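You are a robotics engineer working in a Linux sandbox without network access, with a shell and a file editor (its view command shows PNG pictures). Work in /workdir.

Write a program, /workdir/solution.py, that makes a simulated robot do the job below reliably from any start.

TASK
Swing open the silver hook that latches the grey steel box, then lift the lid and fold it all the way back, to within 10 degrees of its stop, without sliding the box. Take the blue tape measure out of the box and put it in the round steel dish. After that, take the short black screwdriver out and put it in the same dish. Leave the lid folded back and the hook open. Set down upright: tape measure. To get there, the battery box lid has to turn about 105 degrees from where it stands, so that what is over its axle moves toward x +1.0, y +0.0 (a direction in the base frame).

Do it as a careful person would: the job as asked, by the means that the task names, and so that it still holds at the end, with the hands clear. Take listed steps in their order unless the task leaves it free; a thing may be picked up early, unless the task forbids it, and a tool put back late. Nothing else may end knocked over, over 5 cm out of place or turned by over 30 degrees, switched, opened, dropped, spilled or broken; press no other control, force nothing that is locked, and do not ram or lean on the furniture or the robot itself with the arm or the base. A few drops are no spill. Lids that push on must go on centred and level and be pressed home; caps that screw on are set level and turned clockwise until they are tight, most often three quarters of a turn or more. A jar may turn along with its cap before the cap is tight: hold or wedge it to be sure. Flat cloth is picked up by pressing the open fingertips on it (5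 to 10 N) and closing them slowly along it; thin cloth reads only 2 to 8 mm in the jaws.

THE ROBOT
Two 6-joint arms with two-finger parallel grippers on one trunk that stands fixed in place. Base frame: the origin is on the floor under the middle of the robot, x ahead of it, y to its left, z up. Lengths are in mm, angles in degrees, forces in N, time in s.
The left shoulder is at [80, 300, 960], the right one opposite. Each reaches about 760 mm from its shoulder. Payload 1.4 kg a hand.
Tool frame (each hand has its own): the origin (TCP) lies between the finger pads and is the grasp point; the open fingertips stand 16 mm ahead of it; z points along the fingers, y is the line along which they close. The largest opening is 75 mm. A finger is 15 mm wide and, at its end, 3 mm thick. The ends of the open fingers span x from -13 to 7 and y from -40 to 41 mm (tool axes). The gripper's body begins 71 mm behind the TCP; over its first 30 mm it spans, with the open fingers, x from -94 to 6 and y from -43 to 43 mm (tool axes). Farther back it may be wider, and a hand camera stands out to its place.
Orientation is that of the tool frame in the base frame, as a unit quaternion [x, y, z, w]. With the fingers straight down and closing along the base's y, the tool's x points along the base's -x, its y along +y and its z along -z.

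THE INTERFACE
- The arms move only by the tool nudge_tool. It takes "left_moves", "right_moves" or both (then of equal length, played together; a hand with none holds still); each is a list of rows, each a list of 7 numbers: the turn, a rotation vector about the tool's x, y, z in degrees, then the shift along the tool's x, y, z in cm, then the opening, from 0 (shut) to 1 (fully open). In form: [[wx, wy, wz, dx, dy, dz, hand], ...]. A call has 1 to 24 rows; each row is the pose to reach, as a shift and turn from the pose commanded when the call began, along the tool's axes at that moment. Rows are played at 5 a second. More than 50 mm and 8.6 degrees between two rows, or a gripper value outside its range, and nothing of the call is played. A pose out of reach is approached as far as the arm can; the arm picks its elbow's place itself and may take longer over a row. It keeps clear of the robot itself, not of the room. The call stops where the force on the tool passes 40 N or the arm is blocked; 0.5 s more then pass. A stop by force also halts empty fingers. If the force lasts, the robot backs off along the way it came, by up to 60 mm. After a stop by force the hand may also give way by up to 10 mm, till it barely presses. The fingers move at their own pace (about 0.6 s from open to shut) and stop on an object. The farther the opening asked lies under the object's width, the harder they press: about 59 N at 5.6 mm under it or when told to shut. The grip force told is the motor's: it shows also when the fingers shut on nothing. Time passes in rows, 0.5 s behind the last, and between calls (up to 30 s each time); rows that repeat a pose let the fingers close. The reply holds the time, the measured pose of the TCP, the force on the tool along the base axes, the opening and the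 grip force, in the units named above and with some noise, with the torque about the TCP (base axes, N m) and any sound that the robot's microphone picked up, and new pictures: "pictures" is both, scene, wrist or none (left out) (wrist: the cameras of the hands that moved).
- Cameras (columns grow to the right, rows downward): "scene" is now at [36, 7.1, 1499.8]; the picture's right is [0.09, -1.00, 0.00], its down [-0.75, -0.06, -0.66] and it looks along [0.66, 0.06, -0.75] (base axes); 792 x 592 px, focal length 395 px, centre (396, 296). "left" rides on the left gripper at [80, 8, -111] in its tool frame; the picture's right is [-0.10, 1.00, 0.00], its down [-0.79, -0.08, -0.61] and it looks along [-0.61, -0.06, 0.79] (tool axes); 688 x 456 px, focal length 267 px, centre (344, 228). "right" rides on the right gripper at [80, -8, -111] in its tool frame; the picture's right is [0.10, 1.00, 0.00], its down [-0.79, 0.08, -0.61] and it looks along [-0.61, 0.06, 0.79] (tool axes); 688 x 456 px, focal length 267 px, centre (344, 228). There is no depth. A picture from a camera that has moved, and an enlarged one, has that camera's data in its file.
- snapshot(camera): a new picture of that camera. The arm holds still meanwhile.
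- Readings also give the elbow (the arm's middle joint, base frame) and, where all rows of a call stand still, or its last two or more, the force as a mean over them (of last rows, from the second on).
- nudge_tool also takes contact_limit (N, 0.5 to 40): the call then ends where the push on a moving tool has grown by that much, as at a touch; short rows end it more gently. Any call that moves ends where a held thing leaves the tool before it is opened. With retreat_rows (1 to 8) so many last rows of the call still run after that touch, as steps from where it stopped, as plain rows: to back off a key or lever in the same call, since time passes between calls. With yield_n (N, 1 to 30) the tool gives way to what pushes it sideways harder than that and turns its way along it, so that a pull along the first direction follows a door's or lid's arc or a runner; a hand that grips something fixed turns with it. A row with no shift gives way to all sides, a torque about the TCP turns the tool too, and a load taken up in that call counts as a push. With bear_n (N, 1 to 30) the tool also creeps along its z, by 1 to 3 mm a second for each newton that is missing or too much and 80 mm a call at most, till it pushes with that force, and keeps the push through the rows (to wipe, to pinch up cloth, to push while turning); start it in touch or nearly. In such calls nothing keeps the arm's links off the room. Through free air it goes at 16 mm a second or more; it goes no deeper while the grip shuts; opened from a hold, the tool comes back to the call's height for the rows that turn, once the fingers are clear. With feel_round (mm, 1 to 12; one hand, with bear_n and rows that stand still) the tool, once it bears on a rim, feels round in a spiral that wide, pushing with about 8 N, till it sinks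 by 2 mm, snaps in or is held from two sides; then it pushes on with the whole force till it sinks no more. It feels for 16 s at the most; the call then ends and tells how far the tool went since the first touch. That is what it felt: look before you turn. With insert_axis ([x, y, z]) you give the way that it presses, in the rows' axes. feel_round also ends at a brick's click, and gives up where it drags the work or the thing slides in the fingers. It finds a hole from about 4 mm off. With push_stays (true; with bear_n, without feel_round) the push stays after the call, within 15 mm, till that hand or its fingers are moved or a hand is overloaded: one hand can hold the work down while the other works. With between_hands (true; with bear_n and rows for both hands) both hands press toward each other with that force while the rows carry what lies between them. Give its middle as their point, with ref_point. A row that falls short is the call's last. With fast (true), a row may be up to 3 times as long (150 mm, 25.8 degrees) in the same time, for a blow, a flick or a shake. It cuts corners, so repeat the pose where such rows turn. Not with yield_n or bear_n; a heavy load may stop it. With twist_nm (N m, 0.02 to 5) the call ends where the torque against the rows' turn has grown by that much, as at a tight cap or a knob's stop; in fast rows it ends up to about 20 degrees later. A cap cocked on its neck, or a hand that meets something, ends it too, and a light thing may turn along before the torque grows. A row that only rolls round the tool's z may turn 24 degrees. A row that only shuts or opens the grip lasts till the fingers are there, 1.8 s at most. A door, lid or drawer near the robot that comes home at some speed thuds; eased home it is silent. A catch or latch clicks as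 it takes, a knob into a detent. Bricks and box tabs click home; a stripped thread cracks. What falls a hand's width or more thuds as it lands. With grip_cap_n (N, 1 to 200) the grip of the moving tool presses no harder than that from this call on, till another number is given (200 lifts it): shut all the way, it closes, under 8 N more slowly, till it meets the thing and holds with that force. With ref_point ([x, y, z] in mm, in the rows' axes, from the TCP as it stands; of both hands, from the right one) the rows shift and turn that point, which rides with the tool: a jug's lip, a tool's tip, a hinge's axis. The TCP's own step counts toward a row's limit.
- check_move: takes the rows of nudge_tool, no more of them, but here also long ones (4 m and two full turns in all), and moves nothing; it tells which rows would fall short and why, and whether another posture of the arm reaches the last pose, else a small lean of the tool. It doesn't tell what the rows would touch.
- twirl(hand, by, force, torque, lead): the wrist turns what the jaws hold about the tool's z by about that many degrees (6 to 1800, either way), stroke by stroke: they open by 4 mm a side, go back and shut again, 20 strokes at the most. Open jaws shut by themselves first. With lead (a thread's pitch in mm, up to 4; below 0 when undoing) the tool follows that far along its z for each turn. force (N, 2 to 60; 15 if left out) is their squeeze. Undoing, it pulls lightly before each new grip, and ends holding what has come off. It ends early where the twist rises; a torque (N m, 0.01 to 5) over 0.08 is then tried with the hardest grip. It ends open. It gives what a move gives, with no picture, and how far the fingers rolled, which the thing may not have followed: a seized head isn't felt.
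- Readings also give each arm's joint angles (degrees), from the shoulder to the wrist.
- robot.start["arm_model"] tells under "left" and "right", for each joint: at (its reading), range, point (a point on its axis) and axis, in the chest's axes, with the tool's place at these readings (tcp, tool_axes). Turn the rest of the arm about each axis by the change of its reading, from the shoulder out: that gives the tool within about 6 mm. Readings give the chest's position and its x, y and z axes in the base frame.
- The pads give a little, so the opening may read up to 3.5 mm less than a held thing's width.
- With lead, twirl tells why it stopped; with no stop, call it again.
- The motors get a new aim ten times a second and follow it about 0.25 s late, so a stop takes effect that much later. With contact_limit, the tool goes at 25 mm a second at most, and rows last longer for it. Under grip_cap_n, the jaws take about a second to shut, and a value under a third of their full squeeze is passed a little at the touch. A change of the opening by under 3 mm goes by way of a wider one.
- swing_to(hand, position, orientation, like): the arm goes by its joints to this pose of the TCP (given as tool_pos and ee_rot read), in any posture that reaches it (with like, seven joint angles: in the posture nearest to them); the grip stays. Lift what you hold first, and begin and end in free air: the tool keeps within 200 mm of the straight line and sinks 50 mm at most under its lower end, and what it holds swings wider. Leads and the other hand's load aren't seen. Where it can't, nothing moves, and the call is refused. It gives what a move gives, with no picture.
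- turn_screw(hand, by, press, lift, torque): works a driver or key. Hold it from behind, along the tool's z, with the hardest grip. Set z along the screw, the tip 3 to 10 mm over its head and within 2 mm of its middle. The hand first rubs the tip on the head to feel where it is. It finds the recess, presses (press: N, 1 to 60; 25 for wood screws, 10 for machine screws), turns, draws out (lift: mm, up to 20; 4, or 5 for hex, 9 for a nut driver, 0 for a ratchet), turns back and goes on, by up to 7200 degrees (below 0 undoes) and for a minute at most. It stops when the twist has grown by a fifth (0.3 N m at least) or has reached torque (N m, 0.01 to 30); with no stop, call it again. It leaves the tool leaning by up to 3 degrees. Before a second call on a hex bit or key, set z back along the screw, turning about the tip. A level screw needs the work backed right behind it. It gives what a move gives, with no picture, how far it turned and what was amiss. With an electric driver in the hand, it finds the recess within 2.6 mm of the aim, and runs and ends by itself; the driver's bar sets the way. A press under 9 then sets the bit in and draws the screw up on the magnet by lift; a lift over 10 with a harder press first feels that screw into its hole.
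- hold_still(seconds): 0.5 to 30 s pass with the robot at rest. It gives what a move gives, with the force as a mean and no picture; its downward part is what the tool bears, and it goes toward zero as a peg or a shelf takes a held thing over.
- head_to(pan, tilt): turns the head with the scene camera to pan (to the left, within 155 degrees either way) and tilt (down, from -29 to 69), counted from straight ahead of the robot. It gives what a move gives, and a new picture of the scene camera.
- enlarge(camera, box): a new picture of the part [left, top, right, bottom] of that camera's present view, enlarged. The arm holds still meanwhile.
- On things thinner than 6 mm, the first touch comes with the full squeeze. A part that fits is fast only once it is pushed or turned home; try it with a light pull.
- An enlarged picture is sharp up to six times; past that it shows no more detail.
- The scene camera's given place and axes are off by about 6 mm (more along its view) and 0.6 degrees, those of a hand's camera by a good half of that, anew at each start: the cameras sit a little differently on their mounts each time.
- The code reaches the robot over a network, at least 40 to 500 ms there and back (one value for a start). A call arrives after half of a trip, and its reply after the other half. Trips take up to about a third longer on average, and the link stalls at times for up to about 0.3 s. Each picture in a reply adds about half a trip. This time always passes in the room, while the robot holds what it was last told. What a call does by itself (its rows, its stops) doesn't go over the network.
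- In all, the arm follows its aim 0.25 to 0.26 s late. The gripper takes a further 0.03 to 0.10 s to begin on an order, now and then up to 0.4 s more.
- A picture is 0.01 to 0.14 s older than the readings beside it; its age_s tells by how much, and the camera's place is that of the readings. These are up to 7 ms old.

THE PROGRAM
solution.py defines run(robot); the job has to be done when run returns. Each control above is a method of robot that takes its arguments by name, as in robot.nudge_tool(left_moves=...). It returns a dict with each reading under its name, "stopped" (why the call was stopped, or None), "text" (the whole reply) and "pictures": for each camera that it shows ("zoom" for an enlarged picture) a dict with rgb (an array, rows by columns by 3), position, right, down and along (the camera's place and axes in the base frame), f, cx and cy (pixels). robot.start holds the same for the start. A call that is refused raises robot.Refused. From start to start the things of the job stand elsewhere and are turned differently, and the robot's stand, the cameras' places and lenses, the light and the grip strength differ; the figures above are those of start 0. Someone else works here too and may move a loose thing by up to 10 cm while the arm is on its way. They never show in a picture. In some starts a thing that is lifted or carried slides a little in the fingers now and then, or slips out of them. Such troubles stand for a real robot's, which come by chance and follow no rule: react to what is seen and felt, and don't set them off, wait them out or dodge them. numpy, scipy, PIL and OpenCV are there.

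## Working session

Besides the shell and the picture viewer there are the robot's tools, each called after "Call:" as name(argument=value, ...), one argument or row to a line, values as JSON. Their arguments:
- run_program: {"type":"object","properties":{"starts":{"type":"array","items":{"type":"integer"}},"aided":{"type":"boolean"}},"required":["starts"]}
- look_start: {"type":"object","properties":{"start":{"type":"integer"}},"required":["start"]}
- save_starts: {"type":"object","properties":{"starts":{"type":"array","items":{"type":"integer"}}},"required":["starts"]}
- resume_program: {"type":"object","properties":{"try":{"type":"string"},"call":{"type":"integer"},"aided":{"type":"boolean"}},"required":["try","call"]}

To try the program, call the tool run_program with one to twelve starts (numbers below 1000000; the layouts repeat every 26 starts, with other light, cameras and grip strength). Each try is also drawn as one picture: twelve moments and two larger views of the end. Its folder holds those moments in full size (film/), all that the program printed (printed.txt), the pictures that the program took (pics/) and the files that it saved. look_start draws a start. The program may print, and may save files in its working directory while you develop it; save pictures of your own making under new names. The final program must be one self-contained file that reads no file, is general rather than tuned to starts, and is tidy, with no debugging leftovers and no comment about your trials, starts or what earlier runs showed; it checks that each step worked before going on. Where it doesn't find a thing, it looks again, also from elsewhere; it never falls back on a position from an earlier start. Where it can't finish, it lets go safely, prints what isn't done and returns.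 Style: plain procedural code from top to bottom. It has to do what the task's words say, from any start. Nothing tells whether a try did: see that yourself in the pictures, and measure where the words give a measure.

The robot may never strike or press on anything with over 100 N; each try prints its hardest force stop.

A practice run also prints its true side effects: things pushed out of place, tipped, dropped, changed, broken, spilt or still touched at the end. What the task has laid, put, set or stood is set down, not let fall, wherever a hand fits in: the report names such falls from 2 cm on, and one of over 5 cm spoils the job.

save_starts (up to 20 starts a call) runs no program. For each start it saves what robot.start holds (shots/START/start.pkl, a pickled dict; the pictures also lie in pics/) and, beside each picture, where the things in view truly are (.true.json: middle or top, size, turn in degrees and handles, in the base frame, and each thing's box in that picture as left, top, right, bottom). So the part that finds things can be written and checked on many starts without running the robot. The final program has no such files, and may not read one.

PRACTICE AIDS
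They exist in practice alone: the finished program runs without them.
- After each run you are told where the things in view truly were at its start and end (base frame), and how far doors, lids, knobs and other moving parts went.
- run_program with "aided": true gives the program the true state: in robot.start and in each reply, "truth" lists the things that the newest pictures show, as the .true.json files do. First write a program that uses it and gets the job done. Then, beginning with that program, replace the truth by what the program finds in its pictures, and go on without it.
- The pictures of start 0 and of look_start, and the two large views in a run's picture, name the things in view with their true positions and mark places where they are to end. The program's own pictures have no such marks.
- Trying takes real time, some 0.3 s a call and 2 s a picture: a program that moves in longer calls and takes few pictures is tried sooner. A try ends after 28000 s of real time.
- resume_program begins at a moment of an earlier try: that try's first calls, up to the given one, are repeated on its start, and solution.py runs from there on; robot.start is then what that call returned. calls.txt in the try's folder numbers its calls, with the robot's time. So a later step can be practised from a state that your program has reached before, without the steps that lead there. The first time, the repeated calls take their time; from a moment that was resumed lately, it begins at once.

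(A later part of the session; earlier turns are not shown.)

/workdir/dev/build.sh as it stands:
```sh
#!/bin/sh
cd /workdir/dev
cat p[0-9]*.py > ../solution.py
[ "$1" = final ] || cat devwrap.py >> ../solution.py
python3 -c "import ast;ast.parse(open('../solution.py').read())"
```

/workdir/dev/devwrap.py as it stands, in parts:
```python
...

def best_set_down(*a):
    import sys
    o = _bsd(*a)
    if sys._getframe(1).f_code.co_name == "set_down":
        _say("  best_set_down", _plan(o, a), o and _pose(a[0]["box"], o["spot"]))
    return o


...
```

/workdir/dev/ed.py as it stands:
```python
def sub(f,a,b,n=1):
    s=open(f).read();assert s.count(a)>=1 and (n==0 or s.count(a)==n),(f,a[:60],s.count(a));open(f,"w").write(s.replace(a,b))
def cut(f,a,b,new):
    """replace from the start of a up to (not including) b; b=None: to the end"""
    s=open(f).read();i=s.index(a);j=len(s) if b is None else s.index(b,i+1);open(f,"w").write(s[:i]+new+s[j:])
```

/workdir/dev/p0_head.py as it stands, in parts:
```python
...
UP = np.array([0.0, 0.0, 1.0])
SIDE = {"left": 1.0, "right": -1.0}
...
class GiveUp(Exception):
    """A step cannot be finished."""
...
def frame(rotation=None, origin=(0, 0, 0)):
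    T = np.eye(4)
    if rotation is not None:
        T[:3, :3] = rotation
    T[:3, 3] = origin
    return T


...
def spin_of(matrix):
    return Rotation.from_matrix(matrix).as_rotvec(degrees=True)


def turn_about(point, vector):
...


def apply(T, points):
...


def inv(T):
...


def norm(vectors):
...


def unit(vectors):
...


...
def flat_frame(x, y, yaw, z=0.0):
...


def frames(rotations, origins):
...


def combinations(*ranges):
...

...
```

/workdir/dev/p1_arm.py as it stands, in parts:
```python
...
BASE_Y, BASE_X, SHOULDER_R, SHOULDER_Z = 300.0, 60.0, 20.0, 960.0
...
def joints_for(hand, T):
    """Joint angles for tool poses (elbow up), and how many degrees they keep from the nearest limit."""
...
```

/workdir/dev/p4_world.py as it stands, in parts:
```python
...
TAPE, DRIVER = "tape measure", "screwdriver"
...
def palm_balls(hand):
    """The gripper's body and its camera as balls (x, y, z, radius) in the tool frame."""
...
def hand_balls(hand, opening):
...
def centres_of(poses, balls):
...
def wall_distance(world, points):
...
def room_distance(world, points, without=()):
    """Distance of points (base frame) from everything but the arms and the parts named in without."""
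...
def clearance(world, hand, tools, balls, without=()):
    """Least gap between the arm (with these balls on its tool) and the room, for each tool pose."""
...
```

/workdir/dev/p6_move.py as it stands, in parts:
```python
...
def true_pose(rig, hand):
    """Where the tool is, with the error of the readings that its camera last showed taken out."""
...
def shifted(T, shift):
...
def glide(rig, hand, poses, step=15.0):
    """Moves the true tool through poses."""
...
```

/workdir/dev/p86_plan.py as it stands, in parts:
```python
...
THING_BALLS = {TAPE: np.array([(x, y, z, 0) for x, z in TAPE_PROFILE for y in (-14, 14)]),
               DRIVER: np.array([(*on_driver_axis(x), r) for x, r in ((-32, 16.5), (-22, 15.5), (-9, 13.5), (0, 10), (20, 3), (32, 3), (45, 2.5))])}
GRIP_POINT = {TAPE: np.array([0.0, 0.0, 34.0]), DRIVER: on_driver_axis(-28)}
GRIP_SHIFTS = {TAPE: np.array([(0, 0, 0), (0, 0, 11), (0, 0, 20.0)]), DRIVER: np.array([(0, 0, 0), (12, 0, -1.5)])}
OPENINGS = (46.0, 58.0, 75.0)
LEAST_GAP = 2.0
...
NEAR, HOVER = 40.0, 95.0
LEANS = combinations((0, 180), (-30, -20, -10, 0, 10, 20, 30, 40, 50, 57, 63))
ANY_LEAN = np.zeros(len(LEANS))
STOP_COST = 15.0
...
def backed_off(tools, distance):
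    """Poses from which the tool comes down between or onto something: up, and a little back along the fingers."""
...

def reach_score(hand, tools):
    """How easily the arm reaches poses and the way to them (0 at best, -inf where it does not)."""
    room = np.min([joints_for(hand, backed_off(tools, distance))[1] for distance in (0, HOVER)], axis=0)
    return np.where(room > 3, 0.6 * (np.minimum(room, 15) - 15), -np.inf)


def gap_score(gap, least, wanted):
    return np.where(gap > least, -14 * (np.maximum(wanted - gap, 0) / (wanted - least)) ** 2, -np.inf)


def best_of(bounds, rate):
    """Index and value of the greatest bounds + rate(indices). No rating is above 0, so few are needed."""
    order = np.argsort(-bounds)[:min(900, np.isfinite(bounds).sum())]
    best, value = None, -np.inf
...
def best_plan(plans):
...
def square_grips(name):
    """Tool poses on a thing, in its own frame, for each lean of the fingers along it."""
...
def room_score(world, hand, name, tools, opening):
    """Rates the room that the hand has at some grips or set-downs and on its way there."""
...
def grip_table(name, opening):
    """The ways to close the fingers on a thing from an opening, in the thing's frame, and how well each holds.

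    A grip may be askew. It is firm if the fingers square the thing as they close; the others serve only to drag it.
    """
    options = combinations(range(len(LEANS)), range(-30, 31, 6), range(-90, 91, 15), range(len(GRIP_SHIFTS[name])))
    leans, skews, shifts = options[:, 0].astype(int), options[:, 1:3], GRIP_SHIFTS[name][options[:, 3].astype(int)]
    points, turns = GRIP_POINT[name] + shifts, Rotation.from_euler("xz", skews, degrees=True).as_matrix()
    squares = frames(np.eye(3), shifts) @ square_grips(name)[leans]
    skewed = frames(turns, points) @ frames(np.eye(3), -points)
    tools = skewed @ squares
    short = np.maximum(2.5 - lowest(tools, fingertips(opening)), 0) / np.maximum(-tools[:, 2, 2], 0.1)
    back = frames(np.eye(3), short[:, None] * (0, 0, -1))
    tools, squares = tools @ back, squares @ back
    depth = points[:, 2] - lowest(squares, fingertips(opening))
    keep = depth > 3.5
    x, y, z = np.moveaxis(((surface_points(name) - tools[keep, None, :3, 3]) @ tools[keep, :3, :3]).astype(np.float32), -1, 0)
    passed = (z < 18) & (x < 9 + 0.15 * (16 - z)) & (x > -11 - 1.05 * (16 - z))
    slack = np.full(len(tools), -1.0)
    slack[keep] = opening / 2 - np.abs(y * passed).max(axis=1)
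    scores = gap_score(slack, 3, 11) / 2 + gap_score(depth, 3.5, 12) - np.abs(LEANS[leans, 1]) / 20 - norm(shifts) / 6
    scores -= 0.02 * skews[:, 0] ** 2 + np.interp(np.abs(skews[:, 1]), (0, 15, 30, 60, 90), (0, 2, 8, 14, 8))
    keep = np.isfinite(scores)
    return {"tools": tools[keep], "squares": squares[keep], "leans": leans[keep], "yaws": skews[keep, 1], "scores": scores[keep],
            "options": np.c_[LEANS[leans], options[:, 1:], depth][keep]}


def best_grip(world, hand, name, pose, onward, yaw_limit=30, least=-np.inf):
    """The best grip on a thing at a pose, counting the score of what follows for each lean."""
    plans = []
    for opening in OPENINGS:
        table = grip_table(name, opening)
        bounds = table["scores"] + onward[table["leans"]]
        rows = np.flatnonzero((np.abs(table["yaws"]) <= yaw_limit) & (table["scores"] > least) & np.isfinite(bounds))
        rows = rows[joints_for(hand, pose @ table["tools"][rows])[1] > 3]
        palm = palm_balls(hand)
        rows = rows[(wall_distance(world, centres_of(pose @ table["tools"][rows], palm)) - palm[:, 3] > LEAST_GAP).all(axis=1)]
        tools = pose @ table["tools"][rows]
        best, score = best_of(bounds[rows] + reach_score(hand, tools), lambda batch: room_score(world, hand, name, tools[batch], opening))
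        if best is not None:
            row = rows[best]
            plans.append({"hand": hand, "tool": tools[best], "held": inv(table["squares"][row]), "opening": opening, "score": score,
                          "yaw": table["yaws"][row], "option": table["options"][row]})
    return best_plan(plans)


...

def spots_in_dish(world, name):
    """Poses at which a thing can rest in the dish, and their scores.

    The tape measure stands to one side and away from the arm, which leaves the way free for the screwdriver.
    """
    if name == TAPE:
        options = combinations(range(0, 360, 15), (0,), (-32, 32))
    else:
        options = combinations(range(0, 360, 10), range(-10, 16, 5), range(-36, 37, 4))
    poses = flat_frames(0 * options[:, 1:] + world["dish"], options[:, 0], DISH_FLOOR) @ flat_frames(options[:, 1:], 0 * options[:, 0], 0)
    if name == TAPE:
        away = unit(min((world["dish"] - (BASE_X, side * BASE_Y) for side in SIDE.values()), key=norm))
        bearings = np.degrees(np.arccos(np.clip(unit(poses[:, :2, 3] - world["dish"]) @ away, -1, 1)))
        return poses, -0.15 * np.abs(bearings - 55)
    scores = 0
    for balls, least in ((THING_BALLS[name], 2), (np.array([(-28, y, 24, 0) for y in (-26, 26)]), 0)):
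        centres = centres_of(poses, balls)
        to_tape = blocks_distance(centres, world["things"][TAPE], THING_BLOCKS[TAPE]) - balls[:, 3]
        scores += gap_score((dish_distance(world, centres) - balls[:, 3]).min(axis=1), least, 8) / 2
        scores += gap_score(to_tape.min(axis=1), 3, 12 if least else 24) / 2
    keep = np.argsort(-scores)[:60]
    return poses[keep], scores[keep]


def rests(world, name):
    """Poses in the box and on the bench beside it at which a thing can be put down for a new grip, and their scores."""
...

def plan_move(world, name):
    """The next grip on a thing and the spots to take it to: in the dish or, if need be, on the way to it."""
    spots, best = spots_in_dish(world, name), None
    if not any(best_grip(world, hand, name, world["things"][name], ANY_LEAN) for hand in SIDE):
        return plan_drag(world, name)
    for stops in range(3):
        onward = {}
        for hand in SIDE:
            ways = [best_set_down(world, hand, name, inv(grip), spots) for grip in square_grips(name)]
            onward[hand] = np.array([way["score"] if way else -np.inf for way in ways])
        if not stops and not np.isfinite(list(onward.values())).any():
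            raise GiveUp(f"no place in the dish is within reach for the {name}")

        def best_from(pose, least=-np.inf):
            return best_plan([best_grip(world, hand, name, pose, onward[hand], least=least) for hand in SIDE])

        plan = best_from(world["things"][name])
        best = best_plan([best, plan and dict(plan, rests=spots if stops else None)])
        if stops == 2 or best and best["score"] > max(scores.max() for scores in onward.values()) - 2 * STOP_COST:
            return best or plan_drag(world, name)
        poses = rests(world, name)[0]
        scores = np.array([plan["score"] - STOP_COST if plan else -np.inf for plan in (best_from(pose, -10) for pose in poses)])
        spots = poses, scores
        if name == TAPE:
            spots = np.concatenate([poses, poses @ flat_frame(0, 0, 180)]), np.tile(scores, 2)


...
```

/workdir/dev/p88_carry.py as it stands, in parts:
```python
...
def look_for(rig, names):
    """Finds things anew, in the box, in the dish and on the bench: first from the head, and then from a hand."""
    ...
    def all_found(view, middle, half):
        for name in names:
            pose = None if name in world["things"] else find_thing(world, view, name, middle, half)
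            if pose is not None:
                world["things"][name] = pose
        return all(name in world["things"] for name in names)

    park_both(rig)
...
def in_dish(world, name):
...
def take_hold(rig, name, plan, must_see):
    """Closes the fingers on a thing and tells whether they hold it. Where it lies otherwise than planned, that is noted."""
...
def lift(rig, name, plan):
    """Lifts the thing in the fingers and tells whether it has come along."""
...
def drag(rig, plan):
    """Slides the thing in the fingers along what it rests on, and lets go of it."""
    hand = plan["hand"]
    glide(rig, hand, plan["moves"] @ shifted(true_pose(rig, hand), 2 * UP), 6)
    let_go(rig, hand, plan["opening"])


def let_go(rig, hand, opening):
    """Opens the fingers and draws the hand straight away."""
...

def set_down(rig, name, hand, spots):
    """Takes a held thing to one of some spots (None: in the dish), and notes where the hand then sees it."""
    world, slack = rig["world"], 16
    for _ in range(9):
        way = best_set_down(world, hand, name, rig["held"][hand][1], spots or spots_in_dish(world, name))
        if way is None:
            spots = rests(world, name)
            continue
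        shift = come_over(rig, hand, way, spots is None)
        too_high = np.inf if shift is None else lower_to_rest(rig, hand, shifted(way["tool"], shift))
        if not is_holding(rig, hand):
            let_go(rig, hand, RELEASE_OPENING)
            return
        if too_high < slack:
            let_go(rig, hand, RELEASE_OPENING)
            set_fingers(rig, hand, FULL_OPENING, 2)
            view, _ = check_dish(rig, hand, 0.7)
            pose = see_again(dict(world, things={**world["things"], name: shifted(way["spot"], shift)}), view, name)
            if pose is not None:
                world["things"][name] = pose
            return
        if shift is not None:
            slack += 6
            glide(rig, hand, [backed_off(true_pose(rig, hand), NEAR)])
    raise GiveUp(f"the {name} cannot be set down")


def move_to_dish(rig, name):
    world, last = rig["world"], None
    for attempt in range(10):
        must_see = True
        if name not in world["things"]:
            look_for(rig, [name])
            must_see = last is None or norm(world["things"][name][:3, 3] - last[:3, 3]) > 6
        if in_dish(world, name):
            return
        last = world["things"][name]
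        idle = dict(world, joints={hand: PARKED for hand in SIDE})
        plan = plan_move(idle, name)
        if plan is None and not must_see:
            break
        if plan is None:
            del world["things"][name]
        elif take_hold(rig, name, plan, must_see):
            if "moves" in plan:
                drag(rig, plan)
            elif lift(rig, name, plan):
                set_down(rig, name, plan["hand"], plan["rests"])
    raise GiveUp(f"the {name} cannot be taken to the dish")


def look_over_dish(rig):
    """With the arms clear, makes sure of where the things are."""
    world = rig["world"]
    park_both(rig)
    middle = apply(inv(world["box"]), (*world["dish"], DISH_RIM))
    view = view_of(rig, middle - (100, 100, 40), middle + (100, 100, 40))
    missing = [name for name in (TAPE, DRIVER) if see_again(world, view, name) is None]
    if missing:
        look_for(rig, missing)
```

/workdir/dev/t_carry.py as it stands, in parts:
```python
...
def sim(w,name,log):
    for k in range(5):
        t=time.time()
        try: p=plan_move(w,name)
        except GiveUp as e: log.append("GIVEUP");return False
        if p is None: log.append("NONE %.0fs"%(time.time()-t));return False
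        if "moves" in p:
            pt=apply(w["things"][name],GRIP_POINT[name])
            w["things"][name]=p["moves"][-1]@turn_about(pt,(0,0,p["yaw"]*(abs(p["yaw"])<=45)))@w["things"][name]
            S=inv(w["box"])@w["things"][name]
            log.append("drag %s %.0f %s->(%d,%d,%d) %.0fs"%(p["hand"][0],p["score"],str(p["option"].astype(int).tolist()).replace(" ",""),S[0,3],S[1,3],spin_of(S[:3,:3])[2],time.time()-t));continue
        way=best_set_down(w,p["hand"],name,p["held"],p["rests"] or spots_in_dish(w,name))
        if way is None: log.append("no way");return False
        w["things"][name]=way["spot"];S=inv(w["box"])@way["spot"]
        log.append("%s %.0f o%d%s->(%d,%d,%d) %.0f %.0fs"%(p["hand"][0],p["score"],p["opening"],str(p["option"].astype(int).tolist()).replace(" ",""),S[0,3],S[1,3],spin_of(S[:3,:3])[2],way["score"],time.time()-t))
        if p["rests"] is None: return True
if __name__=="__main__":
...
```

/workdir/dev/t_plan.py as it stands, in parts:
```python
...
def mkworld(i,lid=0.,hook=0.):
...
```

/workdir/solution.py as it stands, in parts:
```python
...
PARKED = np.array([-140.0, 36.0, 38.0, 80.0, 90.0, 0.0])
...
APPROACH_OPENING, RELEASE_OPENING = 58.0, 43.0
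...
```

```bash
cd /workdir/dev; sed -n 140,156p p55_things.py; cp -r /workdir/dev /tmp/dev_bak6 2>/dev/null; python - <<'EOF'
from ed import *
f="p86_plan.py"
sub(f,"np.array([(0, 0, 0), (0, 0, 11), (0, 0, 20.0)])","np.array([(0, 0, 0), (0, 0, 11), (0, 0, 20), (0, 0, 27.0)])")
sub(f,"""- np.abs(LEANS[leans, 1]) / 20 - norm(shifts) / 6
""","""- np.abs(LEANS[leans, 1]) / 20
    scores -= np.interp(norm(shifts), (0, 20, 27), (0, 3.3, 13))
""")
cut(f,"def best_grip(","def best_set_down(",'''def best_grip(world, hand, name, pose, onward=ANY_LEAN, least=-np.inf, drag=None):
    """The best grip on a thing at a pose, counting the score of what follows for each lean. It may have to serve for a drag."""
    plans, ends, yaw_limit = [], [np.eye(4)] if drag is None else [np.eye(4), drag], 30 if drag is None else 90
    for opening in OPENINGS:
        table = grip_table(name, opening)
        bounds = table["scores"] + onward[table["leans"]]
        rows = np.flatnonzero((np.abs(table["yaws"]) <= yaw_limit) & (table["scores"] > least) & np.isfinite(bounds))
        rows = rows[joints_for(hand, pose @ table["tools"][rows])[1] > 3]
        palm = palm_balls(hand)
        rows = rows[(wall_distance(world, centres_of(pose @ table["tools"][rows], palm)) - palm[:, 3] > LEAST_GAP).all(axis=1)]
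        tools = pose @ table["tools"][rows]
        best, score = best_of(bounds[rows] + np.min([reach_score(hand, end @ tools) for end in ends], axis=0),
                              lambda batch: np.min([room_score(world, hand, name, end @ tools[batch], opening) for end in ends], axis=0))
        if best is not None:
            row = rows[best]
            plans.append({"hand": hand, "tool": tools[best], "held": inv(table["squares"][row]), "opening": opening, "score": score,
                          "drag": drag, "option": table["options"][row]})
    return best_plan(plans)


''')
sub(f,'''def spots_in_dish(world, name):
    """Poses at which a thing can rest in the dish, and their scores.
''','''def spots_in_dish(world, name, short):
    """Poses at which a thing can rest in the dish (or so far short of that as the hand needs), and their scores.
''')
sub(f,"        return poses, -0.15 * np.abs(bearings - 55)","        return frame(None, short * UP) @ poses, -0.15 * np.abs(bearings - 55)")
sub(f,"    return poses[keep], scores[keep]\n\n\ndef rests","    return frame(None, short * UP) @ poses[keep], scores[keep]\n\n\ndef rests")
cut(f,"def plan_move(",None,'''def ways_onward(world, name, spots):
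    """For each hand and each lean of its fingers, the score of the best way to set a thing down on some spots."""
    ways = {hand: [best_set_down(world, hand, name, inv(grip), spots) for grip in square_grips(name)] for hand in SIDE}
    return {hand: np.array([way["score"] if way else -np.inf for way in ways[hand]]) for hand in SIDE}


def plan_move(world, name):
    """The next grip on a thing and the spots to take it to: in the dish or, if need be, on the way to it."""
    if not any(best_grip(world, hand, name, world["things"][name]) for hand in SIDE):
        return plan_drag(world, name)
    for short in (0, 15, 30):
        onward = ways_onward(world, name, spots_in_dish(world, name, short))
        if np.isfinite(list(onward.values())).any():
            break
    else:
        raise GiveUp(f"no place in the dish is within reach for the {name}")

    def best_from(pose, least=-np.inf):
        return best_plan([best_grip(world, hand, name, pose, onward[hand], least) for hand in SIDE])

    best, spots = None, None
    for stops in range(3):
        plan = best_from(world["things"][name])
        best = best_plan([best, plan and dict(plan, rests=spots, short=short)])
        if stops == 2 or best and best["score"] > max(scores.max() for scores in onward.values()) - 2 * STOP_COST:
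            return best or plan_drag(world, name)
        poses = rests(world, name)[0]
        scores = np.array([plan["score"] - STOP_COST if plan else -np.inf for plan in (best_from(pose, -10) for pose in poses)])
        spots = poses, scores
        if name == TAPE:
            spots = np.concatenate([poses, poses @ flat_frame(0, 0, 180)]), np.tile(scores, 2)
        onward = ways_onward(world, name, spots)


def plan_drag(world, name):
    """A grip on a thing that lies where it cannot be gripped firmly, and the way to drag it to where it can."""
    pose, balls, drags = world["things"][name], THING_BALLS[name], []
    point = apply(pose, GRIP_POINT[name])
    for du, dv, turn in combinations((-55, -30, 0, 30, 55), (-40, 0, 40), (-30, 0, 30)):
        shift = world["box"][:3, :3] @ (du, dv, 0)
        moves = np.array([frame(None, share * shift) @ turn_about(point, (0, 0, share * turn)) for share in (0.25, 0.5, 0.75, 1)])
        gaps = (room_distance(world, centres_of(moves @ pose, balls), (name, "floor")) - balls[:, 3]).min(axis=1)
        if (du or dv or turn) and gaps.min() > 0 and gaps[-1] > 8 and apply(inv(world["box"]), point + shift)[0] > -115:
            after = best_plan([best_grip(world, hand, name, moves[-1] @ pose, least=-10) for hand in SIDE])
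            if after:
                drags.append((after["score"] - abs(turn) / 10 - norm(shift) / 20, moves[-1]))
    plans = []
    for score, drag in sorted(drags, key=lambda entry: -entry[0])[:12]:
        plan = best_plan([best_grip(world, hand, name, pose, drag=drag) for hand in SIDE])
        plans.append(plan and dict(plan, score=plan["score"] + score))
    return best_plan(plans)
''')
f="p88_carry.py"
sub(f,'''    glide(rig, hand, plan["moves"] @ shifted(true_pose(rig, hand), 2 * UP), 6)''','''    glide(rig, hand, [plan["drag"] @ shifted(true_pose(rig, hand), 2 * UP)], 6)''')
sub(f,'def set_down(rig, name, hand, spots):','def set_down(rig, name, hand, spots, short=0):')
sub(f,'spots or spots_in_dish(world, name))','spots or spots_in_dish(world, name, short))')
sub(f,'if "moves" in plan:','if plan["drag"] is not None:')
sub(f,'plan["hand"], plan["rests"])','plan["hand"], plan["rests"], plan["short"])')
f="t_carry.py"
sub(f,'if "moves" in p:','if p["drag"] is not None:')
sub(f,'p["moves"][-1]@turn_about(pt,(0,0,p["yaw"]*(abs(p["yaw"])<=45)))@w','p["drag"]@w')
sub(f,'spots_in_dish(w,name))','spots_in_dish(w,name,p["short"]))')
sub(f,'''        if p["rests"] is None: return True''','''        if p["rests"] is None: log.append("short %d"%p["short"]);return True''')
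EOF
grep -n "moves\|plan_drag\|best_set_down" devwrap.py; ./build.sh; (python t_mc.py x 24 27 30 45 48 4 49 > o1.txt &  python t_mc.py x 2 29 > o2.txt; wait); cat o1.txt o2.txt | cut -c1-330
```

```text
    """The pose of a thing that rests within a rectangle of the box frame, or None if the picture doesn't show it."""
    view, best, least = without_box_edges(world, view), None, 0.68
    for x, y, turn in thing_guesses(world, view, name, middle, half):
        height = float(support_height(world, np.array([x, y])))
        for flip in (0, 180) if name == DRIVER else (0,):
            start = flat_frame(x, y, turn, height) @ turn_about(np.array([-21.0, 0, 0]), (0, 0, flip))
            pose, sure = fit_thing(world, view, name, lambda d: nudged(start, np.r_[0, 0, d[0], d[1:]]), [8, 3, 3, 1])
            if sure > least and colours_fit(world, view, name, pose):
                best, least = resting(world, pose), sure
    return best


DISH_EDGES = np.vstack([outline(np.insert(circle(radius, 60), 2, height, axis=1), STEP, 10, True)
                        for radius, height in ((DISH_RADIUS - 0.5, DISH_RIM - 1), (62, DISH_FLOOR))])


def greyness(view, place):
98:    return None if p is None else {k: (np.round(v, 1).tolist() if not isinstance(v, str) else v) for k, v in p.items() if k in ("hand", "score", "option", "opening")} | {"rest": p.get("rests") is not None, "drag": "moves" in p}
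123:_bsd, _see_load = best_set_down, see_load
134:def best_set_down(*a):
138:        _say("  best_set_down", _plan(o, a), o and _pose(a[0]["box"], o["spot"]))
ok   24 L9 tape [-78.  -5. -90.] l -43 o75[180,0,0,0,3,13]->(-110,-270,29) -26 16s | l -3 o58[0,50,0,0,0,16]->(40,-321,-14) -0 2s | short 0
FAIL 27 L0 tape [-63. -14. -68.] NONE 5s
ok   30 L2 tape [-64. -25. -84.] drag l -31 [0,10,0,90,2,14]->(-34,-24,-84) 5s | l -6 o46[0,40,0,0,0,17]->(-80,-361,-14) -0 2s | short 0
ok   45 L24 tape [ -62. -123.  -71.] drag r -50 [0,0,6,90,3,13]->(-31,-123,-71) 9s | r -7 o58[180,10,-6,-15,0,14]->(8,-425,-90) -1 2s | short 0
FAIL 48 L3 tape [ -65. -127.  -85.] NONE 4s
ok   4 L18 scre [-66.  15. -72.] l -9 o58[0,40,6,0,0,17]->(44,-361,-30) -7 2s | short 0 || drag l -44 [0,0,-6,60,1,8]->(-24,22,-41) 6s | l -29 o58[0,0,6,15,0,10]->(-110,-270,0) -24 30s | r -8 o58[0,30,0,0,0,13]->(33,-409,0) -7 9s | short 0
ok   49 L1 scre [-71.  20. -83.] r -3 o58[180,10,6,0,0,14]->(12,-450,-165) -2 2s | short 0 || drag l -43 [0,0,-12,75,0,5]->(-40,59,-82) 7s | r -18 o58[180,50,-6,0,0,10]->(0,-392,-169) -9 7s | short 0
ok   2 L21 dish [  11. -292.] l -41 o58[0,40,0,0,0,17]->(-110,-270,-45) -39 5s | r -20 o58[0,63,0,0,2,9]->(-4,-319,-29) -0 1s | short 0 || l -66 o58[0,-10,0,0,0,13]->(-10,-59,-90) -65 24s | l -49 o58[0,40,0,0,0,13]->(-110,-270,-45) -47 13s | r -27 o58[0,40,6,0,0,10]->(23,-266,-24) -21 12s | short 15
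FAIL 29 L24 dish [ -77. -483.] r -31 o75[180,20,6,-15,2,15]->(-54,-460,-45) -17 2s | short 0 || GIVEUP
```

```bash
cd /workdir/dev; sed -i 's/"drag": "moves" in p/"drag": p.get("drag") is not None/' devwrap.py; cat > t_diag.py <<'EOF'
from t_carry import *
def diag(i,name,u,v,yaw):
    w=mkworld(i,105.,70.);B=w["box"];print(B[:2,3].round(),spin_of(B[:3,:3]).round())
    w["things"]={name:B@flat_frame(u,v,yaw,764)}
    pose=w["things"][name]
    for hand in SIDE:
        for opening in OPENINGS:
            t=grip_table(name,opening);tools=pose@t["tools"]
            rooms=np.array([joints_for(hand, backed_off(tools, d))[1] for d in (0,NEAR,70,HOVER)]).T
            rows=np.flatnonzero(rooms[:,0]>-5)
            if not len(rows): continue
            palm=palm_balls(hand);pg=(wall_distance(w,centres_of(tools[rows],palm))-palm[:,3]).min(1)
            rows=rows[pg>-2]
            if not len(rows): continue
            balls=hand_balls(hand,opening)
            gap=np.concatenate([np.min([clearance(w,hand,backed_off(tools[r],d),balls,(name,"floor","dish")) for d in (0,NEAR,HOVER)],axis=0) for r in np.array_split(rows,len(rows)//200+1)])
            for j in np.argsort(-gap)[:4]:
                if gap[j]>1: print(" ",hand,opening,round(float(gap[j]),1),t["options"][rows[j]].astype(int).tolist(),round(t["scores"][rows[j]]),rooms[rows[j]].round())
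if __name__=="__main__":
    for c in [(24,TAPE,68,-139,73),(0,TAPE,-63,-14,-68),(3,TAPE,-65,-127,-85)]:
        print(c);diag(*c)
EOF
python t_diag.py
```

```text
(24, 'tape measure', 68, -139, 73)
[573.  -7.] [  0.   0. -45.]
  left 58.0 1.8 [180, 63, -18, 45, 3, 9] -40 [15. 15. 14. 14.]
  left 75.0 1.0 [180, 57, 6, 75, 3, 12] -30 [30. 30. 29. 26.]
  right 75.0 2.1 [180, -30, -6, -90, 3, 13] -28 [ 16.   7.  -2. -15.]
  right 75.0 2.1 [0, -30, 6, 90, 3, 13] -28 [ 16.   7.  -2. -15.]
(0, 'tape measure', -63, -14, -68)
[560. 250.] [0. 0. 0.]
  left 75.0 16.1 [0, -10, 0, 75, 3, 13] -29 [ -0. -16. -24. -32.]
  left 75.0 15.4 [0, -10, 0, 60, 3, 13] -33 [ -2. -18. -26. -34.]
  left 75.0 7.2 [180, -10, 6, -90, 3, 13] -27 [ 11.   2.  -7. -17.]
  left 75.0 7.2 [0, -10, -6, 90, 3, 13] -27 [ 11.   2.  -7. -17.]
(3, 'tape measure', -65, -127, -85)
[610.   0.] [0. 0. 0.]
  right 75.0 5.0 [0, 10, -6, 90, 3, 14] -27 [  4. -16. -23. -30.]
  right 75.0 5.0 [180, 10, 6, -90, 3, 14] -27 [  4. -16. -23. -30.]
  right 75.0 2.9 [0, 10, 0, 90, 3, 14] -25 [ 12.   1. -16. -22.]
  right 75.0 2.9 [0, 10, 0, 90, 2, 14] -17 [ 14.   4. -14. -20.]
```

```bash
cd /workdir/dev; python - <<'EOF'
from ed import *
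f="p86_plan.py"
cut(f,"def reach_score(","def gap_score(",'''def reach_score(hand, tools):
    """How easily the arm reaches poses and the way to them (0 at best, -inf where it does not).

    What is lacking at the top of that way, the hand can make up for by leaning a little.
    """
    above = backed_off(tools, HOVER)
    nearer = frames(above[:, :3, :3], above[:, :3, 3] + 28 * unit((BASE_X, SIDE[hand] * BASE_Y, SHOULDER_Z) - above[:, :3, 3]))
    there, high, leaning = (joints_for(hand, poses)[1] for poses in (tools, above, nearer))
    room = np.minimum(there, high)
    return np.where(room > 3, 0.6 * (np.minimum(room, 15) - 15), np.where(np.minimum(there, leaning) > 3, -22, -np.inf))


''')
EOF
./build.sh; cat > t_any.py <<'EOF'
from t_carry import *
def case(seed):
    rng=np.random.default_rng(1000+seed)
    i=int(rng.integers(26));w=mkworld(i,105.,70.);B=w["box"];name=(TAPE,DRIVER)[seed%3==2]
    w["things"]={DRIVER:B@flat_frame(-10,60,-90,764)} if name==TAPE else {}
    while True:
        l=np.r_[rng.uniform(-90,90),rng.uniform(-185,-20 if name==TAPE else 100),rng.uniform(-180,180)].round()
        P=B@flat_frame(*l,764);balls=THING_BALLS[name]
        if (room_distance(w,centres_of(P[None],balls),("floor",))-balls[:,3]).min()>1:
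            w["things"][name]=P;return i,w,name,l
if __name__=="__main__":
  for seed in range(int(sys.argv[1]),int(sys.argv[2])):
    i,w,name,l=case(seed);t=time.time()
    p=best_plan([best_grip(w,h,name,w["things"][name]) for h in SIDE]);kind="grip"
    if p is None: p=plan_drag(w,name);kind="drag" if p else "FAIL"
    print(kind,seed,"L%d"%i,name[:4],l,p and (round(p["score"]),p["option"].astype(int).tolist()),"%.0fs"%(time.time()-t),flush=True)
EOF
(python t_any.py 0 90 > o1.txt &  python t_any.py 90 180 > o2.txt; wait); cat o1.txt o2.txt | awk '{print $1,$4}' | sort | uniq -c;  cat o1.txt o2.txt | grep FAIL
```

```text
      5 FAIL tape
      3 drag scre
      8 drag tape
     57 grip scre
    107 grip tape
FAIL 13 L3 tape [  38. -145.    9.] None 3s
FAIL 43 L17 tape [-64. -88. -71.] None 6s
FAIL 81 L15 tape [  77. -130.  -95.] None 11s
FAIL 145 L3 tape [-59. -80. -51.] None 6s
FAIL 151 L17 tape [ -51. -114.   68.] None 5s
```

```bash
cd /workdir/dev; python - <<'EOF'
from ed import *
f="p88_carry.py"
sub(f,'''    """Takes a held thing to one of some spots (None: in the dish), and notes where the hand then sees it."""''',
'''    """Takes a held thing to one of some spots (None: in the dish) and notes where it is. Tells whether it was held all the way."""''')
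sub(f,'''            let_go(rig, hand, RELEASE_OPENING)
            return
        if too_high''','''            let_go(rig, hand, RELEASE_OPENING)
            return False
        if too_high''')
sub(f,'''                world["things"][name] = pose
            return
        if shift is not None:''','''                world["things"][name] = pose
            return True
        if shift is not None:''')
cut(f,"def move_to_dish(","def look_over_dish(",'''def move_to_dish(rig, name):
    """Brings a thing into the dish by as many moves as it takes. If it falls in, it is taken up and set down properly."""
    world, last, fallen = rig["world"], None, False
    for _ in range(10):
        must_see = True
        if name not in world["things"]:
            look_for(rig, [name])
            must_see = last is None or norm(world["things"][name][:3, 3] - last[:3, 3]) > 6
        if in_dish(world, name) and not fallen:
            return
        last = world["things"][name]
        plan = plan_move(dict(world, joints=dict.fromkeys(SIDE, PARKED)), name)
        if plan is None and not must_see:
            break
        if plan is None:
            del world["things"][name]
        elif take_hold(rig, name, plan, must_see):
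            if plan["drag"] is not None:
                drag(rig, plan)
            elif lift(rig, name, plan):
                fallen = not set_down(rig, name, plan["hand"], plan["rests"], plan["short"])
    if not in_dish(world, name):
        raise GiveUp(f"the {name} cannot be taken to the dish")


''')
EOF
./build.sh; python -c "import ast;ast.parse(open('/workdir/solution.py').read())"; cat brief.py
```

```text
import sys,re
keys=("TEXT","TRUTH","plan_move","plan_drag","take_hold (False","lift (False","lower_to_rest (","hook_angle","best_set_down","find_thing","end cpu","see_again","in_hand")
for d in sys.argv[1:]:
    print("==",d)
    for l in open(d+"/log.txt"):
        if any(k in l for k in keys):
            l=re.sub(r"\s+"," ",l).replace("array(","").replace("'","").replace("tape measure","tape").replace("screwdriver","drv")
            l=re.sub(r"cpu 0\.\d $","",l)
            print(l[:170] if "STOP" not in l else l[:600])
```

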